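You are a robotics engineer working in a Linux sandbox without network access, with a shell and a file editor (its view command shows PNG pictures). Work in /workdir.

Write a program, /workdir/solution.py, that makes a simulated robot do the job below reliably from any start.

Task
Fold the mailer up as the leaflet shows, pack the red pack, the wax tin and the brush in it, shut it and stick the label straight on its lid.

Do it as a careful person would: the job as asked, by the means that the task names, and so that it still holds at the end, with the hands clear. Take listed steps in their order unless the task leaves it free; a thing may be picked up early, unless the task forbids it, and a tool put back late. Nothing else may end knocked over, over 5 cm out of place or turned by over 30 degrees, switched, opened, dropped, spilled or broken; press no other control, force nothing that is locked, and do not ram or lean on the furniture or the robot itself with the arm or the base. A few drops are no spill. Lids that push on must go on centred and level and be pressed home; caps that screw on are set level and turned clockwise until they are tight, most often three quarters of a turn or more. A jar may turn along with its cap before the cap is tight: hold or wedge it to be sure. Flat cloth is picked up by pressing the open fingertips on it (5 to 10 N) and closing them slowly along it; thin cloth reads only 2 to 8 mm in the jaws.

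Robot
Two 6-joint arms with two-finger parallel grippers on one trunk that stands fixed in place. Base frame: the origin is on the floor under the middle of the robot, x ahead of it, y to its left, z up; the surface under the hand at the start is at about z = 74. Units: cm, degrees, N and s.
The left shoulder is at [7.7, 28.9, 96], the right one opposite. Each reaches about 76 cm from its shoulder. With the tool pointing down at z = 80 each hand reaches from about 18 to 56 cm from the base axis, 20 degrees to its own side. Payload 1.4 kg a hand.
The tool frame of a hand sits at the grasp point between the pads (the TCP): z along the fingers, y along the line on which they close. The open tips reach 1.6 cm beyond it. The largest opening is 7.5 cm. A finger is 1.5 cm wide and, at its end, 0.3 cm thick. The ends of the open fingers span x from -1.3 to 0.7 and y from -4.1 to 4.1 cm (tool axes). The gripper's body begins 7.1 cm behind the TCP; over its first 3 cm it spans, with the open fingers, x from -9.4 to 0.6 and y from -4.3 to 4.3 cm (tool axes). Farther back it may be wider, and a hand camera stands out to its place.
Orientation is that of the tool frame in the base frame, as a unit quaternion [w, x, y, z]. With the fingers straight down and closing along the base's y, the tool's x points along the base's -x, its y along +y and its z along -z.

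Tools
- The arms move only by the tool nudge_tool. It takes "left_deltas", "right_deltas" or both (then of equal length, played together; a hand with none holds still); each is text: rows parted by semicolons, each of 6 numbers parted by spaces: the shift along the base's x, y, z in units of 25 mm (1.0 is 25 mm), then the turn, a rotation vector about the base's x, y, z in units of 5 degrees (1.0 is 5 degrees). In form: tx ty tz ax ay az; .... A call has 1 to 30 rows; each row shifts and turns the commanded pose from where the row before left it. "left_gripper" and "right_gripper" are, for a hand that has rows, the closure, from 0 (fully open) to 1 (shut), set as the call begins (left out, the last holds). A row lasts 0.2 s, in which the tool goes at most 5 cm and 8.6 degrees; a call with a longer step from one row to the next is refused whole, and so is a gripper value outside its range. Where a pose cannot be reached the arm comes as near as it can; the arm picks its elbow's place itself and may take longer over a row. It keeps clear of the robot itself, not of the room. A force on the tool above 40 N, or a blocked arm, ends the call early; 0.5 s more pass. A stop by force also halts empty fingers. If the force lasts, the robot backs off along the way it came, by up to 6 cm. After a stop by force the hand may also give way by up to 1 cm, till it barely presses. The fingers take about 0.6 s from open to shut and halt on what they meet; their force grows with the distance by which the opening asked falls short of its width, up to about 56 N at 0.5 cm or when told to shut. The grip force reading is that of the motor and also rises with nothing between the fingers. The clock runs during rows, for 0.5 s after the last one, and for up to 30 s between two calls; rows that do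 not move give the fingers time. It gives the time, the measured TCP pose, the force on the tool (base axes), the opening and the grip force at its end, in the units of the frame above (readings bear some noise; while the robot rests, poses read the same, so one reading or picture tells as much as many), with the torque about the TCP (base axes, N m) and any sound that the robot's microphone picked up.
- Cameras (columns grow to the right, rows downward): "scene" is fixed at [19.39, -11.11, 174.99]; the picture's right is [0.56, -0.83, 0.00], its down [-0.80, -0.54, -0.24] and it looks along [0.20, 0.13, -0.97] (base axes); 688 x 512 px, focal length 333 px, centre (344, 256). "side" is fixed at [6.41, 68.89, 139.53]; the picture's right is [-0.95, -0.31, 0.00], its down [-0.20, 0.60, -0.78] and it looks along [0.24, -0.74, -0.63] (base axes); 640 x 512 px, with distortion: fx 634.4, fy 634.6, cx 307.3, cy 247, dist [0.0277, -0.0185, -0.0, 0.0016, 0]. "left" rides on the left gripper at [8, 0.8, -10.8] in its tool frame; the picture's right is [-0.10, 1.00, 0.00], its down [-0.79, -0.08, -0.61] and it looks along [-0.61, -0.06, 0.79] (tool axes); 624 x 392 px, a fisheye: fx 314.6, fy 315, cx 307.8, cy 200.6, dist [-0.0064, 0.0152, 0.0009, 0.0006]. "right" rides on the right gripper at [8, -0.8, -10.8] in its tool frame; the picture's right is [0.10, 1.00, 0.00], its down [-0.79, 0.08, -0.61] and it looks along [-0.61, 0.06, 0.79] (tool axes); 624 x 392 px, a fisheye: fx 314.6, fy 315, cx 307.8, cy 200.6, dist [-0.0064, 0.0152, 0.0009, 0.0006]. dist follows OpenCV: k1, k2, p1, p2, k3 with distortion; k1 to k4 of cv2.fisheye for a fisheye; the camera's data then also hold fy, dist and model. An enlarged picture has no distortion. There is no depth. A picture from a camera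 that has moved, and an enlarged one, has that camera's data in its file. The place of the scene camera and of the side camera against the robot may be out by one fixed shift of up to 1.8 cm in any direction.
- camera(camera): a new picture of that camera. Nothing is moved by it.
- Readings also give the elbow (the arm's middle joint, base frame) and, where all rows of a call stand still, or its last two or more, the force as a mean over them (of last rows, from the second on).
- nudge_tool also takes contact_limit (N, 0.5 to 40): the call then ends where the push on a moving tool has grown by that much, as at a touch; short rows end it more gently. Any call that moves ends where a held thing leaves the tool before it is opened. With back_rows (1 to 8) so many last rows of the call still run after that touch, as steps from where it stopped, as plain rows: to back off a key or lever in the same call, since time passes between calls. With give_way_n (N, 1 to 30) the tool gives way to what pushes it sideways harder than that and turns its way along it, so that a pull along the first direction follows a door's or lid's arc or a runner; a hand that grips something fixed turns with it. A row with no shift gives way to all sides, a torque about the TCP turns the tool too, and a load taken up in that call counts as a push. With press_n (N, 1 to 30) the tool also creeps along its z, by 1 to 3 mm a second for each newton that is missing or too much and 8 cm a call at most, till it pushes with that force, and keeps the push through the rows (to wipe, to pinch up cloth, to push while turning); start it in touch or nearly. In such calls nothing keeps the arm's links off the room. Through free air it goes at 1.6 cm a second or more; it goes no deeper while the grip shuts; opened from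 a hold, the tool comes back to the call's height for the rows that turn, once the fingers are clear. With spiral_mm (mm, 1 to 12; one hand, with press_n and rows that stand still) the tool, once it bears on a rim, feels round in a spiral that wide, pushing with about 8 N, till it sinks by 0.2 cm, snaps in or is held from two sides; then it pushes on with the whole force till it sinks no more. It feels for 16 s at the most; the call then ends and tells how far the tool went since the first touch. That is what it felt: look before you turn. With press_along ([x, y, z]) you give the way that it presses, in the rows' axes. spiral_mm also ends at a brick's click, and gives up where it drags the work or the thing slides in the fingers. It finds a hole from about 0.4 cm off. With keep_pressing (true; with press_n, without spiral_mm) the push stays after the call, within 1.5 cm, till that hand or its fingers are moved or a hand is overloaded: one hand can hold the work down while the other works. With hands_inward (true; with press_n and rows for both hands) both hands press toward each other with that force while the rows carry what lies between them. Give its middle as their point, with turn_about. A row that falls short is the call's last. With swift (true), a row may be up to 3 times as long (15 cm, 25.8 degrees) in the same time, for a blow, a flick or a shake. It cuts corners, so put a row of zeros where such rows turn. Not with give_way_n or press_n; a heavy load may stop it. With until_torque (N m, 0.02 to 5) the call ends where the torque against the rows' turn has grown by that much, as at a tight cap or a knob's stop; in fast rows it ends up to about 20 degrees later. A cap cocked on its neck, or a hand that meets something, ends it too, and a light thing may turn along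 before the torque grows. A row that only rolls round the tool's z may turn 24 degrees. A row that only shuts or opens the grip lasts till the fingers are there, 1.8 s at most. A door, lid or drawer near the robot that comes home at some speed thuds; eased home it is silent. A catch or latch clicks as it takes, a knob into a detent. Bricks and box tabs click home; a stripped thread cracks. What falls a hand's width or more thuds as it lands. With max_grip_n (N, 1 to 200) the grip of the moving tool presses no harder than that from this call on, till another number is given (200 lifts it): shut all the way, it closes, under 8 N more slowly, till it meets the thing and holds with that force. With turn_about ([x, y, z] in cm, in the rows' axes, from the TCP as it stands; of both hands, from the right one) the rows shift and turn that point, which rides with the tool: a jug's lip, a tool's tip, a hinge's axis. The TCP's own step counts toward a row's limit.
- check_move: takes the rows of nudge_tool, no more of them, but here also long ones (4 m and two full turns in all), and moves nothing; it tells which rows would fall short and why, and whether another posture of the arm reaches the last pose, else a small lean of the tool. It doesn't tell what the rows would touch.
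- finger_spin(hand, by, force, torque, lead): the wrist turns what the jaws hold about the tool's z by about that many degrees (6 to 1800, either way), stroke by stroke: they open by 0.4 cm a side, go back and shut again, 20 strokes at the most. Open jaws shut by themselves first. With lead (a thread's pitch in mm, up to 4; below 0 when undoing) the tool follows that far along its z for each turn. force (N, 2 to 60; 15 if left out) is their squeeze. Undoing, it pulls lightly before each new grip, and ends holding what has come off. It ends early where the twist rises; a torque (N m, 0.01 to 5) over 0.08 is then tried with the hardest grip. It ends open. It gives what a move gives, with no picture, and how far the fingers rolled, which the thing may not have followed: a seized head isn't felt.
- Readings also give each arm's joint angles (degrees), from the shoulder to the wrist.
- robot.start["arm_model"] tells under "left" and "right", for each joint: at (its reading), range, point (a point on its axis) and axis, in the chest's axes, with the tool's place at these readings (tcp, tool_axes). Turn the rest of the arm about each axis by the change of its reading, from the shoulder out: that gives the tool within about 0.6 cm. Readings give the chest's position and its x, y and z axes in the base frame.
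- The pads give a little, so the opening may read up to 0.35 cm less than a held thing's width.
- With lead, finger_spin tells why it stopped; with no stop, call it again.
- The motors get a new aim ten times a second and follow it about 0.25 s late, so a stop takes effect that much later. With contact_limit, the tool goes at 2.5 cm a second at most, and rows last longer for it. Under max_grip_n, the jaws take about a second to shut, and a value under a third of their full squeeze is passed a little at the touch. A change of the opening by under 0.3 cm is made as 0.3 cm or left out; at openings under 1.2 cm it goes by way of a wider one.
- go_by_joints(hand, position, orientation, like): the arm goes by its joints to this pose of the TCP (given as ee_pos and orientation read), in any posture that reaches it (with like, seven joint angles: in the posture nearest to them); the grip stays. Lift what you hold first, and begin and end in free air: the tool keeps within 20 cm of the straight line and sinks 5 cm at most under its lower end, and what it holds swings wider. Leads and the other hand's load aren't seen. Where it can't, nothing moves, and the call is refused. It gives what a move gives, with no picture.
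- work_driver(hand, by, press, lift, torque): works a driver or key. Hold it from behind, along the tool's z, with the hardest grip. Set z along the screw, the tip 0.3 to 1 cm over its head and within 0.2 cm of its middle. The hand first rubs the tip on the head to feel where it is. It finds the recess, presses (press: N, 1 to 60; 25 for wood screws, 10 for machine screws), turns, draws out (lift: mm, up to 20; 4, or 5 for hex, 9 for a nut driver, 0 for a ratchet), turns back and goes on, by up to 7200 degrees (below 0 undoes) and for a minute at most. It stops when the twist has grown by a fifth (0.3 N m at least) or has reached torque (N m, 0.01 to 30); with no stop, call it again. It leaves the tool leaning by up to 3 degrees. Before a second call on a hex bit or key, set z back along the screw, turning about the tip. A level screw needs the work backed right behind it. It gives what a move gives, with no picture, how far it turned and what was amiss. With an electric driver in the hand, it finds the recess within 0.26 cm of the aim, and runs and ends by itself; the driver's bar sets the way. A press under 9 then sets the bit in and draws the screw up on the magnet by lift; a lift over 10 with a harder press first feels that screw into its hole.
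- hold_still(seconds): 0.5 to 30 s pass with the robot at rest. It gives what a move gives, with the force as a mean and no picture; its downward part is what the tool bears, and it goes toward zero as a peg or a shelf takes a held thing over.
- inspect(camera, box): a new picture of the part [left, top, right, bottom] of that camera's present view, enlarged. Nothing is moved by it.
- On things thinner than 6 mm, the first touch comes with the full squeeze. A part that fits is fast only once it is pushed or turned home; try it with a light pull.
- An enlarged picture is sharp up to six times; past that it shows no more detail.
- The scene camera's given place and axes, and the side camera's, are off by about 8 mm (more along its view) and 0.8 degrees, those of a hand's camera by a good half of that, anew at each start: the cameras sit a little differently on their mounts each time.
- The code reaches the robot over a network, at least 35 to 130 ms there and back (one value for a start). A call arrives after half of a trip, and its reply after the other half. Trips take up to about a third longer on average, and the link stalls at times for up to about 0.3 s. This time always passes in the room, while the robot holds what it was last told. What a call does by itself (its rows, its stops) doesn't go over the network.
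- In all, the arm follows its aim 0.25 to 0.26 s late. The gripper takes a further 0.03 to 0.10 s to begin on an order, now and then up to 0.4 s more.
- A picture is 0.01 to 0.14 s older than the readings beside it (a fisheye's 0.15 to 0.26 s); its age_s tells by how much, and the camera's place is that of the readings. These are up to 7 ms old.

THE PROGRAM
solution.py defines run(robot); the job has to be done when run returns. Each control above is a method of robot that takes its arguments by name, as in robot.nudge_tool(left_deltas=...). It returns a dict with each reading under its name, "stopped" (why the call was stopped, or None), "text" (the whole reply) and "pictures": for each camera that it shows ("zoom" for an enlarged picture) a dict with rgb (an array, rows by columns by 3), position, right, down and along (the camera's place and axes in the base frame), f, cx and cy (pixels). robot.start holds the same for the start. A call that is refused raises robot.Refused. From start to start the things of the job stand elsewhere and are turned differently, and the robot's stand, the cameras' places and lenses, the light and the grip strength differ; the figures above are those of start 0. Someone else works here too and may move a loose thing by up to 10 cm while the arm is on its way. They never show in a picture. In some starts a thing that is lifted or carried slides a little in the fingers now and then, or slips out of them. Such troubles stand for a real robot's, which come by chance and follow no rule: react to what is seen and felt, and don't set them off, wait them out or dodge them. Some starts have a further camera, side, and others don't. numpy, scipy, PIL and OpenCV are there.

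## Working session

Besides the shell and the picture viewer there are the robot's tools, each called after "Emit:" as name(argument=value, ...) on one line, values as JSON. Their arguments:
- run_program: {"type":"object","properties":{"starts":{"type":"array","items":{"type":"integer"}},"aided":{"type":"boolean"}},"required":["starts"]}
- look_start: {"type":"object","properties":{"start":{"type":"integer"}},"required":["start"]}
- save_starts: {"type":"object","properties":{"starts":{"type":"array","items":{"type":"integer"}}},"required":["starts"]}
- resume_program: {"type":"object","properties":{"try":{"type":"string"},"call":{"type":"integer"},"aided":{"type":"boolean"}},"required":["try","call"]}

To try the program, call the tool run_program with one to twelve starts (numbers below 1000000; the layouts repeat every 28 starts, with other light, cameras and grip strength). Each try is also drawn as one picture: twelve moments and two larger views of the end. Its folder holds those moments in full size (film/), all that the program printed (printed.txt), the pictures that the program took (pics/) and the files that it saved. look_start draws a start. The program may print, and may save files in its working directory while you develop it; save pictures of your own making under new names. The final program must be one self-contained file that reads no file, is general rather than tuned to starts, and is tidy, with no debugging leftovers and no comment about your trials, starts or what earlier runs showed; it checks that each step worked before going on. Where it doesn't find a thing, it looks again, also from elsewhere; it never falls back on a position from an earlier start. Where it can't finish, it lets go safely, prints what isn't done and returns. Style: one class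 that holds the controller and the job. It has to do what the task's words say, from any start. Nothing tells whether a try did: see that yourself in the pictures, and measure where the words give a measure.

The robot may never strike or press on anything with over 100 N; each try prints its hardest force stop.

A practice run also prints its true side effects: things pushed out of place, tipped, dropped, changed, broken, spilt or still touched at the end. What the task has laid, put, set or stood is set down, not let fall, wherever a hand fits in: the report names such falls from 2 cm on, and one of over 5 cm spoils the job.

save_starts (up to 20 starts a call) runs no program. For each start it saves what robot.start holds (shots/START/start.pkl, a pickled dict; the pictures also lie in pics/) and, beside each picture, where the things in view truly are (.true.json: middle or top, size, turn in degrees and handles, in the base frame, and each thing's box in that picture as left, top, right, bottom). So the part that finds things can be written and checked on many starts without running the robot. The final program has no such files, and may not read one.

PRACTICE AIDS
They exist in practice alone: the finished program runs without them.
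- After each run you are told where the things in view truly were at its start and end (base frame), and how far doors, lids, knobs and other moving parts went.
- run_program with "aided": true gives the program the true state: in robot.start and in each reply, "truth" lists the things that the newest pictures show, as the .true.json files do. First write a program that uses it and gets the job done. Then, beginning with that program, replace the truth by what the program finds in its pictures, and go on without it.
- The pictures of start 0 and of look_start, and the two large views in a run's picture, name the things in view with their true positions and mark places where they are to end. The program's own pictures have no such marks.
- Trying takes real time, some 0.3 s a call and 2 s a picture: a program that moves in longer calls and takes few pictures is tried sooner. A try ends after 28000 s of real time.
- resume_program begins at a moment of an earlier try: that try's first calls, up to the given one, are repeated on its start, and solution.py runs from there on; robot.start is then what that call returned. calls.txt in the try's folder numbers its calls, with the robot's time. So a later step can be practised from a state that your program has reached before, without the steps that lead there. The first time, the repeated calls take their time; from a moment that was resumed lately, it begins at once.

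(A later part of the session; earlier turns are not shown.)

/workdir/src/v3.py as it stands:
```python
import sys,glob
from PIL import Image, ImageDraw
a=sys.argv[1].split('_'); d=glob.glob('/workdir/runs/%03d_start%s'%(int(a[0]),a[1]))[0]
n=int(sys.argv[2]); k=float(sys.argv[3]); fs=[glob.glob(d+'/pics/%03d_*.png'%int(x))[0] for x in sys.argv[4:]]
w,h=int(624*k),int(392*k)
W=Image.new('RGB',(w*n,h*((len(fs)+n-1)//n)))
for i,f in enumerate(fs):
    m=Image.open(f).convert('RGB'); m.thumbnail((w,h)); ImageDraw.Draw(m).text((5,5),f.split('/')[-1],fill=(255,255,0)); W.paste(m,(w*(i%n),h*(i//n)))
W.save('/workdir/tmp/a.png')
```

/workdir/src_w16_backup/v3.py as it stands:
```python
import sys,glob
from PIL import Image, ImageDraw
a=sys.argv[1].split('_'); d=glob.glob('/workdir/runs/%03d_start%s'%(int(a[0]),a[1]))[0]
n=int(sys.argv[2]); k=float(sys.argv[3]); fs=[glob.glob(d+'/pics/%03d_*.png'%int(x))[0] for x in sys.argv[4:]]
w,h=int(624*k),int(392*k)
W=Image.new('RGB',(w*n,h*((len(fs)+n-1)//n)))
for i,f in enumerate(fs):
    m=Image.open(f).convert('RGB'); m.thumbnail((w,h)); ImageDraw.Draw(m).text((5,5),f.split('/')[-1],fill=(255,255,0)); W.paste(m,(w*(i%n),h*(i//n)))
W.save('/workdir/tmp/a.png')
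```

```bash
cd /workdir/runs; grep -n "" 155_start234/calls.txt | sed -n 600,665p | cut -c1-170; for s in 224 225 226 227 228 229 230 231 232 233 234 235; do echo $s $(grep -c -i "left the tool" 155_start$s/calls.txt) $(grep -c -i "stopped" 155_start$s/calls.txt); done
```

```text
600:600 1084.6 s nudge_tool
601:601 1084.7 s camera
602:602 1087.4 s nudge_tool
603:603 1088.6 s nudge_tool
604:604 1089.7 s nudge_tool
605:605 1090.5 s go_by_joints
606:606 1091.3 s nudge_tool
607:607 1092.1 s go_by_joints
608:608 1092.9 s nudge_tool
609:609 1094.2 s nudge_tool
610:610 1096.1 s nudge_tool
611:611 1096.9 s go_by_joints
612:612 1102.8 s nudge_tool
613:613 1102.9 s camera
614:614 1105.9 s nudge_tool
615:615 1106.0 s camera
616:616 1107.4 s nudge_tool
617:617 1108.8 s nudge_tool
618:618 1109.6 s go_by_joints
619:619 1112.8 s nudge_tool
620:620 1114.6 s nudge_tool
621:621 1116.5 s nudge_tool
622:622 1120.7 s nudge_tool
623:623 1120.8 s camera
624:624 1122.4 s nudge_tool
625:625 1124.0 s nudge_tool
626:626 1125.8 s nudge_tool
627:627 1127.6 s nudge_tool
628:628 1129.6 s nudge_tool
629:629 1131.5 s nudge_tool
630:630 1131.6 s camera
631:631 1134.6 s nudge_tool
632:632 1134.7 s camera
633:633 1136.1 s nudge_tool
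634:634 1137.5 s nudge_tool
635:635 1138.3 s go_by_joints
636:636 1141.3 s nudge_tool
637:637 1143.2 s nudge_tool
638:638 1145.0 s nudge_tool
639:639 1147.8 s nudge_tool
640:640 1151.9 s nudge_tool
641:641 1153.1 s nudge_tool
642:642 1155.3 s nudge_tool
643:643 1157.2 s nudge_tool
644:644 1159.0 s nudge_tool
645:645 1160.8 s nudge_tool
646:646 1164.2 s nudge_tool
647:647 1169.6 s nudge_tool
648:648 1169.7 s inspect
649:649 1169.8 s camera
650:650 1169.9 s camera
651:651 1174.1 s nudge_tool
652:652 1175.8 s nudge_tool
653:653 1177.0 s nudge_tool
654:654 1178.8 s nudge_tool
655:655 1180.4 s nudge_tool
656:656 1183.8 s nudge_tool
657:657 1185.0 s nudge_tool
658:658 1186.3 s nudge_tool
659:659 1187.5 s nudge_tool
660:660 1191.3 s nudge_tool
661:661 1194.5 s nudge_tool
662:662 1196.3 s nudge_tool
663:663 1198.3 s nudge_tool
664:664 1200.3 s nudge_tool
665:665 1201.2 s go_by_joints
224 0 0
225 0 0
226 0 0
227 0 0
228 0 0
229 0 0
230 0 0
231 0 0
232 0 0
233 0 0
234 0 0
235 0 0
```

```bash
cd /workdir/src; cat finish.py
```

```text
    # Shutting and labelling

    def hold_tuck(self, arm):
        """Take the tuck flap, and hold the lid upright and the mailer down."""
        def spot(u, z):
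            return self.at((u, arm.side * 4.5, z), lean(arm, 90, 35))

        u = carry(panel_frame("tuck flap", self.folds), (26.5, 0, 0))[0]
        self.travel(arm, spot(u, 25), 5, max_grip_n=200, within=0.25)
        self.go(arm, spot(u, 19.8))
        self.go(arm, spot(5.65, 19.8), grip=2)
        self.jaws(arm, 0)
        self.held(arm, 0.1, 0.7)
        self.go(arm, spot(5.65, 19.6), 3, 7)
        self.folds.update({"lid": 0, "tuck flap": 0})

    def wing_spot(self, arm, u, v):
        return self.at((u, arm.side * v, 11.8), lean(arm, 90, 60 - 6 * arm.side), (-0.5, -arm.side * 2.7, 1.55))

    def pinch_wing(self, arm):
        """Wrap a wing of the upright lid around with one finger, and pinch it to the lid."""
        self.travel(arm, self.wing_spot(arm, 8.5, 12), 5.4, max_grip_n=200, within=0.3)
        self.go(arm, [self.wing_spot(arm, *point) for point in ((4.5, 12), (2.1, 11.3), (1.5, 9), (2, 7.2), (2.9, 6.3))], 5)
        self.jaws(arm, 0, 40)
        self.held(arm, 0.38, 1.3)
        self.folds[arm.name + " lid wing"] = 170

    def leave_wing(self, arm):
        self.jaws(arm, 5.4)
        self.go(arm, [self.wing_spot(arm, 2.5, 8.5), self.wing_spot(arm, 2.5, 12)], 8)
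        self.folds[arm.name + " lid wing"] = 92

    def crease_tuck(self, arm):
        grasp = inverse(self.box) @ self.aimed(arm)

        def spot(tilt):
            return self.box @ about(vec(5.65, 0, 17.1), (0, -tilt, 0)) @ grasp

        top = self.reach_of(arm, spot, range(20, 66, 3))
        self.go(arm, [spot(tilt) for tilt in np.linspace(0, top, 8)], 6)
        self.peek('bent %d' % top)
        self.go(arm, [spot(tilt) for tilt in np.linspace(top, top / 2, 4)], 8)
        self.let_go(arm, 3, 5)

    def tuck_in(self):
        """The right hand leads the lid down by its edge; the left bends the flap under, so that it enters behind the front wall."""
        arm, other = self.left, self.right
        grasp, places = inverse(self.box) @ self.aimed(other), np.linspace(place_of(self.box), self.make_room("tuck"), 9)

        def hold(lid, place=places[-1]):
            return on_table(*place) @ about(vec(5.65, 0, LID), (0, -lid, 0)) @ grasp

        def flap(lower, tuck):
            frame = self.box @ panel_frame("tuck flap", {"back wall": 90, "lid": self.folds["lid"] + self.folds["back wall"] - 90 + lower, "tuck flap": tuck})
            rotation = self.box[:3, :3] @ lean(arm, 90, 36, -tuck / 12)
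            return tip_at(carry(frame, (26, 1.5, 0)), rotation, vec(0.3, -3.5, 1.55)), frame[:3, :3] @ vec(0.3, 0, 2 + tuck / 40)

        def bend(*lowered):
            self.go(other, hold(52), 5, 3)
            self.folds["lid"] = 50
            self.look("lid", "tuck flap")
            self.travel(arm, flap(0, self.folds["tuck flap"] - 25)[0], 7, max_grip_n=200, within=0.25)
            for lower, tuck in [*product([0], np.linspace(self.folds["tuck flap"] + 10, 112, 5)), *product(lowered, [112])]:
                spot, push = flap(lower, tuck)
                self.move({arm.name: spot, other.name: hold(52 + 1.15 * lower)}, 3, {arm.name: push, other.name: -push * (1, 1, 0.5)}, rest=1)
                if tuck > 111: self.peek('l%d %s' % (lower, (self.where(arm) - spot)[:3, 3].round(1)))
            self.move({arm.name: self.at((-0.5, 1.5, 14.5 - lower / 6), lean(arm, 90, 36), (0.3, 3.5, 1.55)), other.name: self.aimed(other)}, 4)
            self.folds.update({"lid": self.folds["lid"] + lower, "tuck flap": 60 + 2 * lower})
            self.travel(arm, self.at((-5, 16, 15), lean(arm, 90, 30)))

        self.stand_by(arm)
        self.go(other, [hold(*stage) for stage in zip(np.linspace(0, 52, 9), places)], 5, 3)
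        for lowered in [()] + [(6, 12, 18)] * 4:
            self.held(other, 0.38, 1.3)
            try:
                bend(*lowered)
                self.look("tuck flap")
            except Trouble:
                self.stand_by(arm)
                continue
            if lowered and self.folds["tuck flap"] > 82 and self.folds["base"] < 5:
                break
        else:
            raise Trouble("the tuck flap does not go in")
        self.folds["lid"] = 66
        self.touch_lid(5)
        self.let_go(other, 1.8, 7)
        self.folds["right lid wing"] = 100
        self.go(arm, self.lid_spot(0), 4, 8)
        self.folds.update({"lid": 90, "tuck flap": 88})
        self.rise(arm, 1.5)

    def lid_spot(self, height):
        return self.at((-2.5, 2, LID + 0.15 + height), lean(self.left, 90, 36), (0.3, 0, 1.55))

    def touch_lid(self, force):
        height = 8.15 * np.tan(np.radians(90 - max(self.folds["lid"], 55)))
        self.travel(self.left, self.lid_spot(height + 1.5), 0, max_grip_n=200)
        self.go(self.left, self.lid_spot(height), 3, force)

    def press_lid(self):
        """Press the lid home; the fingertips feel whether it is down, the cameras see whether it springs up again."""
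        self.touch_lid(3)
        self.go(self.left, self.lid_spot(0), 4, 14)
        gap = carry(inverse(self.box) @ self.where(self.left), (0.3, 0, 1.55))[2] - LID
        self.log('gap', gap)
        self.rise(self.left, 4)
        self.overlook("lid")
        if gap > 0.8 or self.folds["lid"] < 66:
            raise Trouble("the lid is not shut")
        self.folds["lid"] = 90
        self.look()

    def shut(self):
        def left_wing():
            self.hold_tuck(self.right)
            self.pinch_wing(self.left)
            self.leave_wing(self.left)
            self.let_go(self.right, 4, up=6)
            self.stand_by(self.left)
            self.stand_by(self.right)

        def right_wing():
            self.overlook("lid", "tuck flap")
            self.hold_tuck(self.left)
            self.pinch_wing(self.right)
            self.go(self.right, self.aimed(self.right), press=4)

        self.overlook("lid", "tuck flap")
        self.insist("left lid wing", 62, left_wing, 4, "lid", "tuck flap", "left lid wing")
        self.folds["left lid wing"] = 96
        self.retry(right_wing, 4)
        self.crease_tuck(self.left)
        self.look("tuck flap")
        self.tuck_in()
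        self.retry(self.press_lid)

    def reaches(self, arm, tool, width, across=np.inf, spare=0.5):
        """Whether an arm gets to a pose with room to spare, and with its links no farther than `across` on the other arm's side."""
        gap = min(clearance(arm.side, tool, width, CHEST), hand_corners(arm.side, tool, width)[:, 2].min() - TABLE)
        angles = self.postures(arm, tool, 0.05) if gap > spare else None
        return angles is not None and angles[2] < 149 and (-arm.side * arm_balls(arm, angles)[:, 1]).max() < across

    def hook_spots(self, angles, width, *points):
        """Poses that put the lower fingertip at points along and above the label on its feeder."""
        seat, tip = self.things["label feeder"] @ LABEL_SEAT, TIP - (0, angles[2] * width / 2, 0)
        return [seat @ tip_at((u, 0, z), label_hold(*angles), tip) for u, z in points]

    def plan_label(self):
        """The handiest way to take the label and lay it on the lid: the hand, its two orientations and the mailer's place."""
        feeder = carry(self.things["label feeder"], solid_points("label feeder"))
        places, lid = [place_of(self.box)] + [vec(42, -5, yaw) for yaw in (0, -14, -24, -34, -44)], block(range(-6, 7), range(-10, 11), LID)

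        @lru_cache(None)
        def takes(name, spare, *angles):
            arm, wide = self.arms[name], LABEL_DIPS[angles[0]]
            tools = self.hook_spots(angles, wide, (-5.1, -1.4), (-3.7, -1.4)) + self.hook_spots(angles, 0, (-3.1, 0.2), (-1, 5))
            return all(clearance(arm.side, tool, width, feeder, 2) > 0.2 and self.reaches(arm, tool, width, spare=spare)
                       for tool, width in zip(tools, (wide, wide, 0, 0)))

        @lru_cache(None)
        def lays(name, index, *angles):
            arm, tools = self.arms[name], [tip_at((u, 0, LID + z), label_hold(*angles)) for u, z in ((-2.8, 0.9), (-6, 2.5), (0, 7))]
            boxes = [on_table(*places[index] + (0, 0, yaw)) for yaw in ((5, -5) if index else (0,))]
            return (clearance(arm.side, tools[0], 1.4, lid, 2) > 0.3
                    and all(self.reaches(arm, box @ tool, 1.4, 11) for box in boxes for tool in tools))

        options = product((("left", 1), ("left", -1), ("right", -1)), np.arange(-60, 61, 7.5), LABEL_DIPS, (40, 54, 68, 76), range(len(places)))
        costs = {(name, flip, skew, take, lay, index): (skew / 20 + self.arms[name].side / 2) ** 2 + ((take - 45) / 14) ** 2 + lay / 14 + 2 * np.sqrt(index)
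                 for (name, flip), skew, take, lay, index in options}
        for spare, (name, flip, skew, take, lay, index) in product((0.5, 0, -0.6), sorted(costs, key=costs.get)):
            if takes(name, spare, take, skew, flip) and lays(name, index, lay, skew, flip):
                self.log('label plan', name, flip, skew, take, lay, places[index])
                return self.arms[name], (take, skew, flip), (lay, skew, flip), places[index]
        raise Trouble("the label cannot be reached")

    def take_label(self, arm, angles):
        """Lift the label's free end with one finger, close the other on it and peel it off."""
        seat, spots, wide = self.things["label feeder"] @ LABEL_SEAT, partial(self.hook_spots, angles), LABEL_DIPS[angles[0]]
        for depth in (1.4, 1.8, 1.1):
            self.travel(arm, *spots(wide, (-5.3, 1.5)), wide, max_grip_n=200, within=0.2)
            self.go(arm, spots(wide, (-5.1, -depth)), 4, within=0.2)
            self.peek('under')
            self.go(arm, spots(wide, (-3.7, -depth), (-3.1, 0.2)), 2, rest=0)
            for width in np.linspace(wide, 0, int(wide) + 1)[1:]:
                self.go(arm, spots(width, (-3.1, 0.2)), 1, grip=width, rest=1)
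            self.jaws(arm, 0)
            self.peek('pinched')
            self.go(arm, spots(0, (-2.6, 2), (-1, 5)), 3, rest=0)
            with suppress(Trouble):
                self.go(arm, spots(0, (0, 7.5)), 3, rest=0)
                self.go(arm, spots(0, (1, 10)), 3)
            self.peek('peeled')
            view = self.view(arm.name)
            if covered(evidence(view, "label"), solid_mask(view, carry(seat, block((-1, 4), (-2.5, 2.5), 0)))) <= 0:
                return
        raise Trouble("the label does not come off the feeder")

    def dab_spot(self, arm, u, height):
        return self.at((u, 0, LID + height), turn((0, 15, 0)) @ lean(arm, 80, 30), (0.3, 0, 1.55))

    def sight_label(self, arm):
        """With this hand's camera over the lid, find the label's place on it, or None."""
        lens, frame, obstacles, options = vec(8, 0, -10.8), self.box @ pose(LID * UP), self.obstacles(arm), []
        for aside, angles in product((0, 4, 8, 14), block((50, 75, 100, 125), (-25, -15, -5, 5), (0, 15, -15))):
            goal = self.at((0, arm.side * aside, LID + 19), lean(arm, *angles), lens)
            options.append((np.arccos(unit(carry(inverse(goal), frame[:3, 3]) - lens) @ vec(-0.3, 0, 0.95)) + aside / 30, goal))
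        for _, goal in sorted(options, key=lambda option: option[0]):
            angles = self.postures(arm, goal, 0.1)
            if angles is not None and room(arm, angles, 1, obstacles) > 1.3:
                self.travel(arm, goal, 0, max_grip_n=200)
                break
        seen = find_label([self.view(name, self.mailer_points(self.box)) for name in (*self.cameras[:-2], arm.name)], frame)
        return None if seen is None else place_of(inverse(frame) @ seen)

    def fetch_label(self):
        """Set the mailer right for the label and peel that off; gives the hand and its orientation over the lid."""
        self.sight_feeder()
        for _ in range(4):
            arm, take, lay, place = self.plan_label()
            if np.allclose(place, place_of(self.box)):
                break
            self.slide(place)
        self.park(self.right)
        if arm is self.right:
            self.travel(self.left, pose((16, 62, 102), lean(self.left, -60, 5)))
        self.take_label(arm, take)
        return arm, lay

    def lay_label(self, arm, dip, skew, flip):
        """Set the label straight over the lid and lay it down, far end first; the other hand holds that end while this one lets go."""
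        other, shift = self.other(arm), vec(1, 0, 0)
        arc = [vec(4.25, 0) + 7.3 * cos_sin(180 - angle) for angle in np.linspace(dip, 6, 5)]

        def spot(u, z):
            return self.at(shift + (u, 0, LID + z), label_hold(dip, skew, flip))

        self.travel(arm, spot(*arc[0] + (0, 5)), extra=2)
        for step in (partial(self.stand_by, other), self.look):
            with suppress(Trouble):
                step()
        for _ in range(3):
            self.go(arm, spot(*arc[0] + (0, 2.4)), 4, within=0.15)
            frame = self.box @ pose(shift + (4.25, 0, LID + 2.4), turn((0, dip, 0))) @ pose((-4.25, 0, 0))
            views = [self.view(name, self.mailer_points(self.box)) for name in self.cameras[:-2]]
            seen = find_label([view for view in views if unit((view.camera - frame)[:3, 3]) @ frame[:3, 2] > 0.45], frame)
            if seen is None:
                break
            twist = place_of(inverse(frame) @ seen)[2]
            self.log('air', twist, carry(inverse(self.box) @ seen, (4.25, 0, 0)))
            if abs(twist) < 4.5:
                shift += np.clip((4.25, 0, 0) - carry(inverse(self.box) @ seen, (4.25, 0, 0)), (-1, -2, 0), (1, 2, 0))
                break
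            skew -= 0.7 * twist
        with suppress(Trouble):
            self.go(arm, spot(*arc[0] + (0, 2)), 4, within=0.15)
            self.go(arm, [spot(*point) for point in arc], 3)
            self.travel(other, self.dab_spot(other, 3.1, 3), 0, max_grip_n=200, within=0.2)
            self.go(other, self.dab_spot(other, 3.1, 0), 3, 6)
        self.jaws(arm, 1.4)
        with suppress(Trouble):
            self.go(arm, [spot(-4, 1.4), spot(-5.2, 1.8), spot(-6, 2.5)], 2)
            self.go(arm, spot(-8, 3.2), 2)
        self.peek('left it')

    def rub_label(self, arm):
        """Press the label on from end to end; gives its place on the lid, or None."""
        self.rise(arm, 3)
        self.stand_by(arm)
        self.overlook()
        self.travel(arm, self.dab_spot(arm, 2, 2), 0, max_grip_n=200)
        for u in (2, 0.6, -0.8, -2.2, -3.5):
            self.go(arm, self.dab_spot(arm, u, 1.2), rest=0)
            self.go(arm, self.dab_spot(arm, u, 0), 3, 6)
            self.rise(arm, 1)
        return self.sight_label(arm)

    def sight_feeder(self):
        for _ in range(3):
            known = self.things["label feeder"]
            self.hover(self.left, (known @ LABEL_SEAT)[:3, 3])
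            view = self.view("left")
            self.things["label feeder"] = fit_solid([view], "label feeder", place_of(known) + block((0, -5, 5), (0, -5, 5), 0))[0]
            if np.linalg.norm((known - self.things["label feeder"])[:2, 3]) < 2:
                break

    def label(self):
        for _ in range(4):
            arm, angles = self.retry(self.fetch_label)
            self.lay_label(arm, *angles)
            place = self.retry(partial(self.rub_label, self.other(arm)))
            self.log('label', place, self.truth.get('label', {}).get('yaw', 0) - self.truth.get('mailer', {}).get('yaw', 0))
            if place is not None:
                break
        if place is None or abs(place[2]) > 6:
            raise Trouble("the label does not lie straight on the lid")

    def run(self):
        steps = (("measuring the blank", partial(self.retry, self.calibrate)), ("finding the things", partial(self.retry, self.survey)),
                 ("folding the mailer", self.fold_up), ("packing it", self.pack), ("shutting it", self.shut), ("labelling it", self.label))
        for index, (_, step) in enumerate(steps):
            try:
                step()
                self.log('DONE', _); self.save()
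            except (Trouble, ValueError, self.robot.Refused) as trouble:
                print("Stopped: %s. Not done: %s." % (trouble, ", ".join(name for name, _ in steps[index:])))
                self.withdraw()
                break
        for arm in self.arms.values():
            with suppress(Trouble):
                self.park(arm)
```

```bash
cd /workdir/runs; ls 155_start225/pics | grep png | tail -75 | tr '\n' ' '
```

```text
633_right.png 651_zoom.png 652_left.png 653_right.png 655_right.png 658_right.png 660_right.png 672_zoom.png 673_left.png 674_right.png 680_zoom.png 681_left.png 682_right.png 693_zoom.png 694_left.png 695_right.png 700_right.png 702_right.png 704_right.png 719_zoom.png 720_left.png 721_right.png 740_zoom.png 741_left.png 742_right.png 758_zoom.png 759_left.png 760_right.png 762_right.png 764_right.png 767_right.png 769_right.png 777_right.png 786_zoom.png 787_left.png 788_right.png 795_zoom.png 796_left.png 797_right.png 807_zoom.png 808_left.png 809_right.png 818_zoom.png 819_left.png 820_right.png 856_zoom.png 857_left.png 858_right.png 863_zoom.png 864_left.png 865_right.png 868_right.png 870_right.png 872_right.png 879_zoom.png 880_left.png 881_right.png 917_zoom.png 918_left.png 919_right.png 923_right.png 925_right.png 926_right.png 933_zoom.png 934_left.png 935_right.png 964_zoom.png 965_left.png 966_right.png 975_zoom.png 976_left.png 977_right.png 984_zoom.png 985_left.png 986_right.png 
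```

```bash
cd /workdir/src; python3 v3.py 155_225 4 0.66 651 680 719 758 795 818 856 863 879 917 933 964 975 984 985 986; grep -n "def pack" -A75 *.py | grep -v "^t[0-9]" | head -5
```

```text
plan.py:87:    def packed(self, name):
plan.py-88-        return self.folds["left outer wall"] > 80 and np.all(np.abs(inverse(self.box) @ self.things[name])[:2, 3] < (5, 8.5))
plan.py-89-
plan.py-90-    def set_down(self, arm, tool, height=4.6, aside=0.0):
plan.py-91-        """Lower a held item from a height; just above the floor it may shift `aside` to nudge its neighbour over."""
```

View /workdir/tmp/a.png

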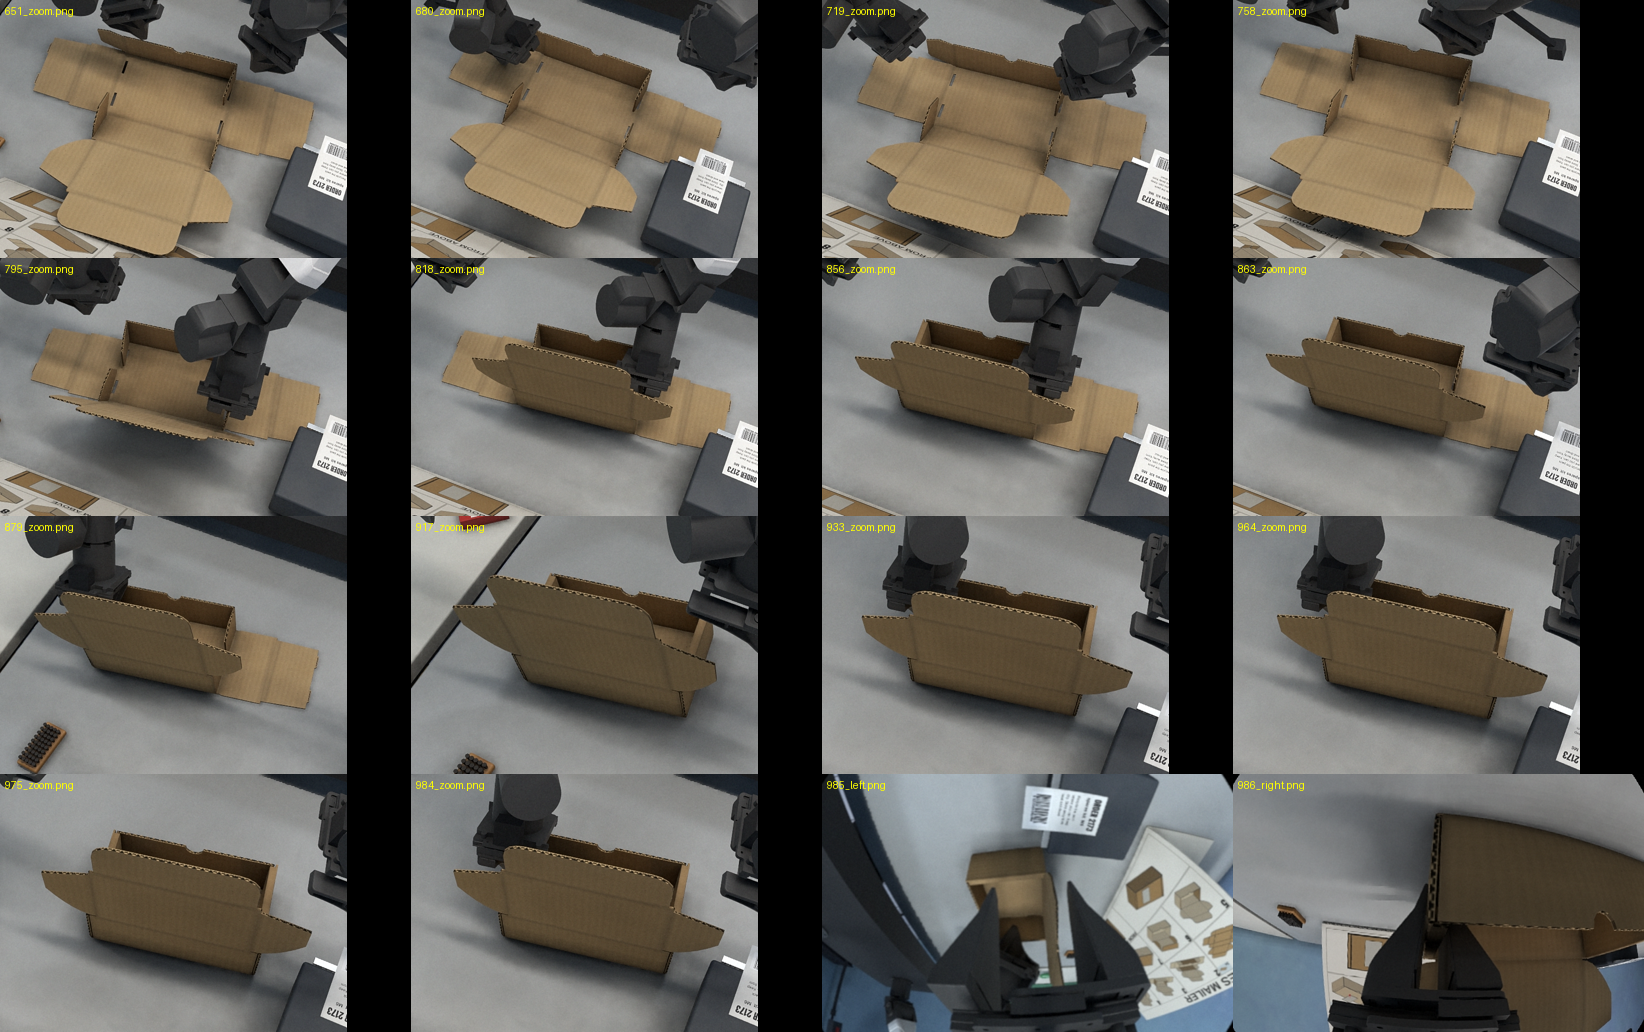

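```bash
cd /workdir/src; cat plan.py; cat harness.py; cat r.sh; cat final.sh
```

```text
    # Making room, and packing

    def mailer_points(self, box):
        return carry(box, np.vstack([carry(panel_frame(name, self.folds), panel_points(name)) for name in PANELS]))

    def stage_poses(self, stage, box):
        for names, u, v, z, *angles in STAGES[stage][1]:
            for arm in map(self.arms.get, names):
                rotation = lean(arm, *angles)
                yield arm, box @ pose(vec(u, arm.side * v, z) - rotation @ TIP, rotation)

    def choose_place(self, stage):
        """The least cost and its place for the mailer at a stage: clear of what must stay, and in easy reach of both arms."""
        fixed = np.vstack([carry(self.things["label feeder"], np.vstack([solid_points("label feeder"), LABEL_END])), CHEST]
                          + [carry(self.things["leaflet"], solid_points("leaflet") + (0, side, 0)) for side in (-20, 20)])
        tree, card, best = KDTree(fixed), self.mailer_points(np.eye(4))[::3], (np.inf, None)
        places = np.vstack([place_of(self.box), block(np.arange(27, 44), np.arange(-26, 13), np.arange(-20, 31, 10))])
        costs = (places - STAGES[stage][0]) ** 2 @ vec(0.15, 0.04, 0.015)
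        costs[0] -= 2
        for index in np.argsort(costs):
            cost, box = costs[index], on_table(*places[index])
            if cost >= best[0]:
                break
            poses = list(self.stage_poses(stage, box))
            margin = 1.8 if index else 0.3
            if tree.query(carry(box, card), distance_upper_bound=2)[0].min() < margin:
                continue
            if any(clearance(arm.side, tool, 2, fixed) < 0.7 * margin for arm, tool in poses):
                continue
            for arm, tool in poses:
                angles = self.postures(arm, tool, 0.15) if cost < best[0] else None
                cost += np.inf if angles is None else 0.04 * max(0, angles[2] - 144) ** 2
            if cost < best[0]:
                best = cost, places[index]
        return best

    def make_room(self, stage):
        """Choose the mailer's place for a stage and set aside the items that would be in the way."""
        _, place = self.choose_place(stage)
        if place is None:
            raise Trouble("there is no room to work on the %s" % stage)
        if not np.allclose(place, place_of(self.box)):
            self.locate_items()
        swept = [self.mailer_points(on_table(*stop)) for stop in np.linspace(place_of(self.box), place, 6)]
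        swept = np.vstack(swept + [hand_corners(arm.side, tool, 4) for arm, tool in self.stage_poses(stage, on_table(*place))])
        swept = swept[swept[:, 2] < TABLE + 4]
        tree = KDTree(swept[:, :2])
        ahead = [name for name in ITEMS if name in self.things and tree.query(carry(self.things[name], SOLIDS[name])[:, :2])[0].min() < 1.8]
        for name in sorted(ahead, key=lambda name: self.things[name][0, 3]):
            with suppress(Trouble):
                self.carry_item(name, partial(self.spare_places, name, swept))
        return place

    def spare_places(self, name, *taken):
        """Free places on the table for an item, the handiest first."""
        self.locate_items(but=name)
        others = [carry(frame, solid_points(other)) for other, frame in self.things.items() if other != name]
        taken = np.vstack([*taken, *others, self.mailer_points(self.box), CHEST])
        spots = GRID[::4, ::4][ndimage.minimum_filter(self.bare, 17)[::4, ::4]][:, :2]
        gaps, distances = KDTree(taken[:, :2]).query(spots)[0], np.linalg.norm(spots - self.right.points[0, :2], axis=1)
        costs = np.linalg.norm(spots - (53, -36), axis=1) + 15 * np.maximum(0, 7.5 - gaps)
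        spots = [spots[index] for index in np.argsort(costs) if gaps[index] > 5.8 and 20 < distances[index] < 64]
        return [on_table(*spot, heading_of(spot - self.right.points[0, :2])) for spot in spots[:30] + spots[30:210:6]]

    def choose_grasp(self, name, targets, pitches):
        """A hold on an item with which the right arm can take it up and set it on one of the targets."""
        arm, frame = self.right, self.things[name]
        width, obstacles = min(7.5, 2 * SOLIDS[name][:, 1].max() + 2.8), self.obstacles(arm, name)
        for shift, skew in product((0, 1.7, -1.7), (0, 18, -18)) if pitches is PITCHES else [(0, 0)]:
            options = []
            for spin, pitch, roll in block(skew + np.arange(0, 360, 30 if name == "wax tin" else 180), pitches, (0, -12, 12)):
                rotation = lean(arm, 0, pitch, roll)
                grasp = tip_at((0, 0, 0), rotation, (-0.25, 0, 1.1))
                grasp[2, 3] += 0.1 - carry(grasp, block((-1, 0.5), (-width / 2, width / 2), 1.6))[:, 2].min()
                tool = frame @ pose((shift, 0, 0), turn((0, 0, spin))) @ grasp
                gap = clearance(arm.side, tool, width, CHEST)
                angles = self.postures(arm, tool, 0.08) if gap > 0.8 else None
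                if angles is not None and room(arm, angles, width, obstacles[obstacles[:, 0] > 16]) > 0:
                    options.append((abs(roll) + abs(pitch - 30) / 5 + abs(angles[5]) / 20 + max(0, angles[2] - 135) + 15 / gap, tool, grasp))
            for _, tool, grasp in sorted(options, key=lambda option: option[0])[:6]:
                for target in targets:
                    if self.postures(arm, target @ grasp, 0.08) is not None and self.reaches(arm, pose(4.6 * UP) @ target @ grasp, width):
                        return tool, target, grasp, width
        return None

    def packed(self, name):
        return self.folds["left outer wall"] > 80 and np.all(np.abs(inverse(self.box) @ self.things[name])[:2, 3] < (5, 8.5))

    def set_down(self, arm, tool, height=4.6, aside=0.0):
        """Lower a held item from a height; just above the floor it may shift `aside` to nudge its neighbour over."""
        shift = self.box[:3, 1] * aside
        self.travel(arm, pose(height * UP) @ tool, extra=0.4, within=0.2)
        self.go(arm, pose(UP) @ tool, 6)
        self.go(arm, [pose(0.7 * UP) @ tool, pose(shift + 0.7 * UP) @ tool, pose(shift + 0.1 * UP) @ tool], 3)

    def check_free(self, name, target, grasp):
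        """Hold an item over its spare place, and see that no other has come to lie there."""
        self.travel(self.right, pose(4.6 * UP) @ target @ grasp, extra=0.4)
        view = self.view("right")
        self.log('free', name, [round(area_of(view, other, carry(target, SOLIDS[name])), 1) for other in ITEMS if other != name])
        if any(area_of(view, other, carry(target, SOLIDS[name])) > 2 for other in ITEMS if other != name):
            self.bare &= np.linalg.norm(GRID - target[:3, 3], axis=-1) > 2
            raise Trouble("the place for the %s is taken" % name)

    def carry_item(self, name, targets, pitches=PITCHES, height=4.6, aside=0.0):
        """Take an item up and set it down on one of `targets()`, by way of a spare place if no one hold suits both."""
        arm, size = self.right, 2 * SOLIDS[name][:, 1].max()
        for _ in range(8):
            self.locate(name)
            if self.packed(name):
                return
            direct = self.choose_grasp(name, targets(), pitches)
            plan = direct or self.choose_grasp(name, self.spare_places(name), PITCHES)
            if plan is None:
                break
            tool, target, grasp, width = plan
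            try:
                self.travel(arm, pose(UP) @ tool @ pose(-2.5 * UP), width, max_grip_n=200, within=0.2)
                if self.has_moved(name):
                    continue
                self.go(arm, pose(0.4 * UP) @ tool, 5, rest=0)
                self.go(arm, pose(-0.3 * UP) @ tool, 3, 3)
                self.log('table', (self.where(arm) - tool)[:3, 3].round(1))
                self.relax(arm)
                self.jaws(arm, 0, 14 if name == "red pack" else 28)
                self.held(arm, size - 0.7, size + 0.35)
                del self.things[name]
                self.go(arm, pose(1.5 * UP) @ tool @ pose(-3.5 * UP), 8)
                if direct and pitches is not PITCHES:
                    with suppress(Trouble):
                        self.travel(arm, self.box @ pose((0, -19, 4.6)) @ grasp, extra=0.4)
                    self.held(arm, size - 0.9, size + 0.6)
                else:
                    self.check_free(name, target, grasp)
                self.set_down(arm, target @ grasp, *((height, aside) if direct else ()))
                self.held(arm, size - 0.9, size + 0.6)
                self.things[name] = target
            except Trouble:
                direct = None
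                if name not in self.things and arm.width > 1:
                    self.set_down(arm, tool)
            self.jaws(arm, arm.width + 0.55)
            self.rise(arm, height)
            if direct:
                return
        raise Trouble("the %s could not be moved" % name)

    def put_in(self, name, v, aside):
        self.stand_by(self.right)
        self.retry(partial(self.look, "lid"))
        self.park(self.left)
        self.carry_item(name, lambda: [self.box @ pose((0.3, v, CARD))], (32, 38), 8, aside)

    def pack(self):
        def draw_near():
            if not np.allclose(self.make_room("lid"), place_of(self.box)):
                self.take_side("lid")
                self.let_go(self.right, 3.5, 3, 5)
                self.overlook()

        self.retry(draw_near)
        for name, v, aside in zip(ITEMS, (4.6, -1.8, -5.3), (0, 1.4, 0)):
            self.retry(partial(self.put_in, name, v, aside))
            del self.things[name]


import pickle, glob, time, traceback
np.set_printoptions(precision=2,suppress=True,linewidth=200)
TM={}
class Dev(MailerJob):
    def __init__(s,robot,resume=None):
        MailerJob.__init__(s,SimpleNamespace(start=pickle.load(open('/workdir/runs/%s/start.pkl'%resume[0],'rb'))) if resume else robot); s.n=0; s.truth={}; s.fresh={}; s.told={}; s.tbox=None; s.start0=None
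        class W:
            start=robot.start
            def __getattr__(w,k):
                f=getattr(robot,k)
                if k=='Refused': return f
                def g(**a):
                    s.n+=1; t=time.time(); r=f(**a); TM[k]=round(TM.get(k,0)+time.time()-t,1); s.note(r)
                    for l in r['text'].split('\n'):
                        if 'heard' in l: s.log('SOUND',l[:80])
                    return r
                return g
        s.robot=W(); s.note(robot.start)
        if resume:
            d='/workdir/runs/'+resume[0]
            s.__dict__.update(pickle.load(open(d+'/state%d.pkl'%resume[1],'rb'))); s.left,s.right=s.arms.values(); s.take(robot.start); [a.__dict__.setdefault('adrift',True) for a in s.arms.values()]
            W.start=pickle.load(open(d+'/start.pkl','rb'))
        pickle.dump(dict(W.start),open('start.pkl','wb'))
    def save(s):
        pickle.dump({k:v for k,v in s.__dict__.items() if k not in('robot','reply') and not callable(v)},open('state%d.pkl'%s.n,'wb'))
    def log(s,*a):
        with open('log.txt','a') as f: print(s.n,*a,file=f)
    def note(s,r):
        F={t['name']:t for t in r.get('truth') or []}; s.fresh.update(F); s.truth.update(F)
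        if 'mailer' in F: s.tbox=on_table(*F['mailer']['centre'][:2],F['mailer']['yaw']+90)
        elif all('mailer %s wall top'%h in F for h in HANDS):
            a,c=[np.array(F['mailer %s wall top'%h]['centre']) for h in HANDS]; d=a-c
            if min(a[2],c[2])>80: s.tbox=on_table(*(a+c)[:2]/2,np.degrees(np.arctan2(-d[0],d[1])))
    def view(s,name,*a,**k):
        v=MailerJob.view(s,name,*a,**k)
        with open('views.pkl','ab') as f: pickle.dump(dict(n=s.n,name=name,picture={**v.picture,'rgb':cv2.imencode('.jpg',v.picture['rgb'][...,::-1],[1,95,cv2.IMWRITE_JPEG_SAMPLING_FACTOR,0x111111])[1]},camera=v.camera,seen=np.packbits(v.seen>0),box=s.box,folds=dict(s.folds),things=dict(s.things),tbox=s.tbox,truth=s.truth,fresh=s.fresh,asked=getattr(s,'asked',None),G=getattr(s,'G',None)),f)
        return v
    def ts(s):
        F={n[7:]:t['now'] for n,t in s.truth.items() if 'now' in t}; m=s.fresh.get('mailer',{})
        return '%s t%s '%(place_of(s.G@s.tbox).round(1),m.get('tilt','?'))+' '.join(''.join(w[0] for w in n.split()).upper()+'=%.0f'%a for n,a in sorted(F.items()) if abs(a-s.told.get(n,0))>1.9 and not s.told.update({n:a}))
    def peek(s,tag):
        if not s.PEEK: return
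        s.fresh={}
        for c in HANDS: s.view(c)
        s.log(tag,s.left.width,s.right.width,s.ts()); s.save()
    PEEK=True
    def fine(s,tag,h='right'):
        for c in ('scene',h): s.view(c)
        s.log(tag,s.left.width,s.right.width,[s.truth['mailer '+n]['now'] for n in ('front wall','back wall',h+' outer wall',h+' wall top',h+' inner wall')],'t',s.truth['mailer']['tilt'],*[carry(inverse(s.box)@s.where(a),TIP).round(1) for a in s.arms.values()]); s.save()
    def look(s,*names,**k):
        s.fresh={}; s.asked=names
        try: fit=MailerJob.look(s,*names,**k)
        finally: s.asked=None
        ab=lambda n:''.join(w[0] for w in n.split()).upper()
        if s.tbox is None: s.log('look',place_of(s.box).round(1),'s%.2f'%fit.share,*['%s=%.0f'%(ab(n),a) for n,a in s.folds.items() if abs(a-s.told.get(n,0))>3 and not s.told.update({n:a})])
        else:
            T={n[7:]:t['now'] for n,t in s.fresh.items() if 'now' in t}; e=place_of(inverse(s.G@s.tbox)@s.box)
            s.log('look',s.ts(),*['ERR',e.round(1)]*bool(np.abs(e/(.45,.45,2.5)).max()>1),*['s%.2f'%fit.share]*bool(fit.share<.85),*['%s?%.0f/%.0f'%(ab(n),s.folds[n],a) for n,a in T.items() if abs(s.folds[n]-a)>(4 if n in names+('back wall',) else 15)])
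        s.save()
    MAXT=3
    def calibrate(s):
        MailerJob.calibrate(s); s.G=s.box@inverse(s.tbox) if s.tbox is not None else None
    def send(s,orders,*a,**k):
        try: return MailerJob.send(s,orders,*a,**k)
        except Trouble as e: s.log('STOP',s.left.angles[2].round(),s.right.angles[2].round(),[f.name for f in traceback.extract_stack()[-7:-2]]); raise
def _init(e,*a):
    Exception.__init__(e,*a)
    with open('log.txt','a') as f: print('  Trouble',str(e)[:100],traceback.extract_stack()[-3].name,file=f)
    TM['tr']=TM.get('tr',0)+1
    if TM['tr']>Dev.MAXTR: raise RuntimeError('too many troubles')
Dev.MAXTR=4
Trouble.__init__=_init
def run(robot):
    try: go(robot)
    except Exception as e: print('FAILED',repr(e)[:200],[(f.name,f.lineno) for f in traceback.extract_tb(e.__traceback__)[1:]])
    print(TM,round(time.process_time()))
def trace(s,cams=('scene',)):
    snd=s.send
    def f(orders,*a,**k):
        try: snd(orders,*a,**k)
        finally:
            s.fresh={}
            for c in cams: s.view(c,s.mailer_points(s.box))
            s.log([x.lineno for x in traceback.extract_stack() if x.name not in('f','play','move','go','urge','settle','jaws','travel','rise')][-1],s.ts(),*['%s%s'%(h[0],carry(inverse(s.box)@s.where(s.arms[h]),TIP).round(1)) for h in orders])
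    s.send=f
#!/bin/bash
# r.sh run_start call 'code'
cd /workdir/src; printf "def go(robot):\n    s=Dev(robot,resume=('%03d_start%s',%s)); L,R=s.left,s.right\n    %s\n" $((10#${1%_*})) ${1#*_} $2 "$3" > e2.py; ./mk.sh e2.py
#!/bin/bash
cd /workdir/src; cat geo.py model.py sight.py const.py ctl.py see.py plan.py fold.py finish.py | grep -v "self\.log(\|self\.peek(" > ../solution.py
printf '\n\ndef run(robot):\n    MailerJob(robot).run()\n' >> ../solution.py; python3 -m py_compile ../solution.py
```

```bash
cd /workdir/runs; sed -n '835,$p' 155_start225/calls.txt | awk '{printf "%s:%s(%.1f) ", $1, substr($4,1,4), $2-p; p=$2; if ($4=="inspect") printf "\n"}'; echo; cd ../src; grep -n "def look" -A48 see.py; grep -n "STAGES" -A14 const.py
```

```text
835:nudg(1485.1) 836:nudg(1.2) 837:nudg(1.5) 838:nudg(1.4) 839:nudg(1.2) 840:nudg(2.1) 841:nudg(1.0) 842:nudg(1.9) 843:nudg(2.4) 844:nudg(1.6) 845:nudg(2.9) 846:go_b(0.9) 847:nudg(2.7) 848:go_b(0.9) 849:nudg(2.0) 850:nudg(1.9) 851:go_b(0.8) 852:nudg(2.2) 853:nudg(1.7) 854:nudg(5.4) 855:nudg(3.9) 856:insp(0.1) 
857:came(0.2) 858:came(0.1) 859:nudg(7.2) 860:nudg(1.2) 861:came(0.1) 862:nudg(3.6) 863:came(0.1) 864:came(0.4) 865:nudg(3.2) 866:nudg(5.2) 867:nudg(2.2) 868:nudg(2.1) 869:nudg(6.0) 870:nudg(1.7) 871:insp(0.1) 
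872:came(0.1) 873:came(0.2) 874:nudg(5.6) 875:nudg(2.2) 876:nudg(2.4) 877:nudg(1.8) 878:nudg(2.5) 879:nudg(1.6) 880:nudg(3.3) 881:go_b(0.9) 882:nudg(1.8) 883:nudg(1.9) 884:nudg(1.8) 885:nudg(2.5) 886:nudg(1.6) 887:nudg(3.2) 888:go_b(0.9) 889:nudg(2.3) 890:nudg(1.8) 891:nudg(1.8) 892:nudg(2.5) 893:nudg(1.6) 894:nudg(3.8) 895:go_b(0.9) 896:nudg(1.9) 897:go_b(0.8) 898:nudg(2.2) 899:nudg(1.9) 900:nudg(5.3) 901:insp(0.1) 
902:came(0.1) 903:came(0.2) 904:go_b(11.5) 905:nudg(1.9) 906:nudg(1.6) 907:go_b(0.8) 908:nudg(2.3) 909:nudg(1.6) 910:nudg(1.9) 911:nudg(4.8) 912:insp(0.1) 
913:came(0.1) 914:came(0.2) 915:nudg(1.8) 916:nudg(3.9) 917:nudg(2.2) 918:nudg(2.0) 919:nudg(2.1) 920:nudg(1.6) 921:insp(0.1) 
922:came(0.1) 923:came(0.2) 924:nudg(5.7) 925:nudg(2.2) 926:nudg(2.3) 927:nudg(2.0) 928:nudg(2.4) 929:nudg(1.6) 930:nudg(2.9) 931:go_b(0.9) 932:nudg(2.6) 933:nudg(1.9) 934:nudg(2.0) 935:nudg(2.4) 936:nudg(1.7) 937:nudg(3.2) 938:go_b(0.9) 939:nudg(1.8) 940:nudg(1.9) 941:nudg(2.0) 942:nudg(2.5) 943:nudg(1.6) 944:nudg(3.8) 945:go_b(1.0) 946:nudg(1.8) 947:go_b(0.8) 948:nudg(1.9) 949:nudg(1.8) 950:nudg(5.3) 951:insp(0.1) 
952:came(0.2) 953:came(0.2) 954:go_b(10.0) 955:nudg(1.8) 956:nudg(1.7) 957:go_b(0.8) 958:nudg(2.7) 959:nudg(1.6) 960:nudg(1.9) 961:nudg(4.8) 962:nudg(3.2) 963:nudg(2.9) 
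23:    def look(self, *names, guesses=((),)):
24-        """Measure where the mailer is and how it is folded; the named folds have been worked on, and may be as in one of the guesses."""
25-        views = [self.view(name, self.mailer_points(self.box)) for name in self.cameras]
26-        guesses = [{**self.folds, **dict(zip(names, guess))} for guess in guesses]
27-        place, names = place_of(self.box), ("base", "back wall", *names)
28-        fit = max((fit_mailer(views, [place], folds, names) for folds in guesses), key=lambda fit: fit.share)
29-        if fit.share < 0.8:
30-            places = place + block((0, -5, 5, -10, 10), (0, -5, 5, -10, 10), (0, -20, 20))
31-            names += ("front wall", "left outer wall", "right outer wall", "lid")
32-            fit = max(fit, fit_mailer(views, places, guesses[0], names), key=lambda fit: fit.share)
33-        if fit.share < 0.55 or fit.count < 40:
34-            raise Trouble("the mailer cannot be made out")
35-        self.box, self.folds = fit.box, fit.folds
36-        return fit
37-
38-    def find_blank(self):
39-        self.folds = dict.fromkeys(PANELS, 0.0)
40-        for arm in self.arms.values():
41-            arm.errors = ERROR_MEAN
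42-            self.travel(arm, pose((33, 30 * arm.side, 97), lean(arm, 60, 3)), 7.5)
43-        places = block(np.arange(20, 51, 5), np.arange(-15, 26, 5), np.arange(-40, 41, 20))
44-        self.box = on_table(*search_mailer([self.view(name) for name in ("scene", *HANDS)], places, self.folds))
45-
46-    def calibrate(self):
47-        """Learn the errors of both arms and their cameras from views of the flat blank."""
48-        self.find_blank()
49-        sightings, pictures, rims = [], {name: [] for name in HANDS}, mailer_rims({})
50-        for arm, poses in ((self.left, STUDY_POSES), (self.right, STUDY_POSES), (self.left, STUDY_POSES[1:3])):
51-            self.park(self.other(arm))
52-            middle = vec(max(self.box[0, 3], 31), arm.side * max(arm.side * self.box[1, 3], -11), TABLE)
53-            for x, y, z, *angles in poses:
54-                try:
55-                    self.travel(arm, pose(middle + (x, arm.side * y, z), lean(arm, *angles)))
56-                except Trouble:
57-                    continue
58-                view = self.view(arm.name)
59-                fit = place_camera(view, carry(self.box, rims), 10 if len(pictures[arm.name]) < 2 else 4)
60-                if fit.count > 50 and fit.share > 0.8:
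61-                    doubt = 0.1 * np.linalg.inv(fit.weight + 1e-4 * np.eye(6)) + np.diag(np.repeat([0.05, 0.1], 3) ** 2)
62-                    sightings.append((arm, arm.angles, arm.way, inverse(self.box) @ fit.camera, np.linalg.cholesky(np.linalg.inv(doubt)).T))
63-                    pictures[arm.name].append(view.picture)
64-                    if len(pictures[arm.name]) in (1, 2, 3, 6):
65-                        self.solve_errors(sightings)
66-            if len(pictures[arm.name]) < 7 or sightings[-1][0] is not arm:
67-                raise Trouble("the %s camera did not see the mailer well enough" % arm.name)
68-            arm.tips = find_fingertips(pictures[arm.name], shifted(arm.mount, arm.errors[6:12]))
69-            misfit = self.solve_errors(sightings)
70-        self.log('calibrated', misfit, len(sightings))
71-        if misfit > 2:
11:STAGES = {
12-    "back ears": ((32, 0, 0), ((HANDS, 8.5, 15.9, 0.7, 0, 25, 30), (HANDS, 8, 10.5, 1, 0, 18, -36), (HANDS, 2.5, 8, 0.5, 50, 26, 8),
13-                               (HANDS, 8, 15.5, 0, 0, 10, 0), SLIDING)),
14-    "back wall": ((37, 1, 0), ((HANDS, 0, 14.5, 0.5, 80, 20, 0), (HANDS, 8.4, 9.5, 2.4, 0, -8, 0))),
15-    "front": ((39, 2, 0), ((HANDS, -10.8, 11.8, 2.6, 90, 40, 0), (HANDS, -5.3, 11.4, 2.6, 90, 40, 0), (HANDS, -5.6, 4, 4, 90, 35, 0),
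16-                           (HANDS, 3.2, 14.5, 1.5, 90, 20, 0), SLIDING)),
17-    "right side": ((40, 0, 0), ((HANDS, 8.4, 9.5, 2.4, 0, 8, 0), (HANDS, 5, 9.4, 3.7, 0, 52, 0), (["left"], -1.5, 9.4, 9, 0, 38, 0),
18-                                (["right"], 0, 24.5, 1.2, 0, 10, 42), (["right"], -2.3, 19, 7, 0, 16, 35), SLIDING)),
19-    "left side": ((39, -3, 0), ((["left"], 0, 24.5, 1.2, 0, 10, 42), (["left"], -2.3, 10, 2.6, 0, 18, 0), (["left"], -2.3, 19, 7, 0, 16, 35),
20-                                (["left"], 0, 4.4, 5, 0, 30, 18), (["right"], 0, 9.4, 4, 0, 30, 0))),
21-    "lid": ((38, -4, 0), ((HANDS, 5.65, 4.5, 25, 90, 35, 0), (["left"], 10, 12, 11.8, 90, 54, 0),
22-                          (["right"], 10, 12, 11.8, 90, 68, 0))),
23-    "tuck": ((41, -4, 13), ((["right"], 0.4, 6.3, 7.8, 90, 66, -77), (["left"], -1, 1.5, 7.5, 90, 36, -10))),
24-}
25-PITCHES = (-42, -33, -23, -12, -4, 5, 14, 23, 32, 42, 50)
```

```bash
cd /workdir/src; python3 v3.py 155_225 3 0.85 879 880 881 917 918 919 933 934 935
```

```text
(no output)
```

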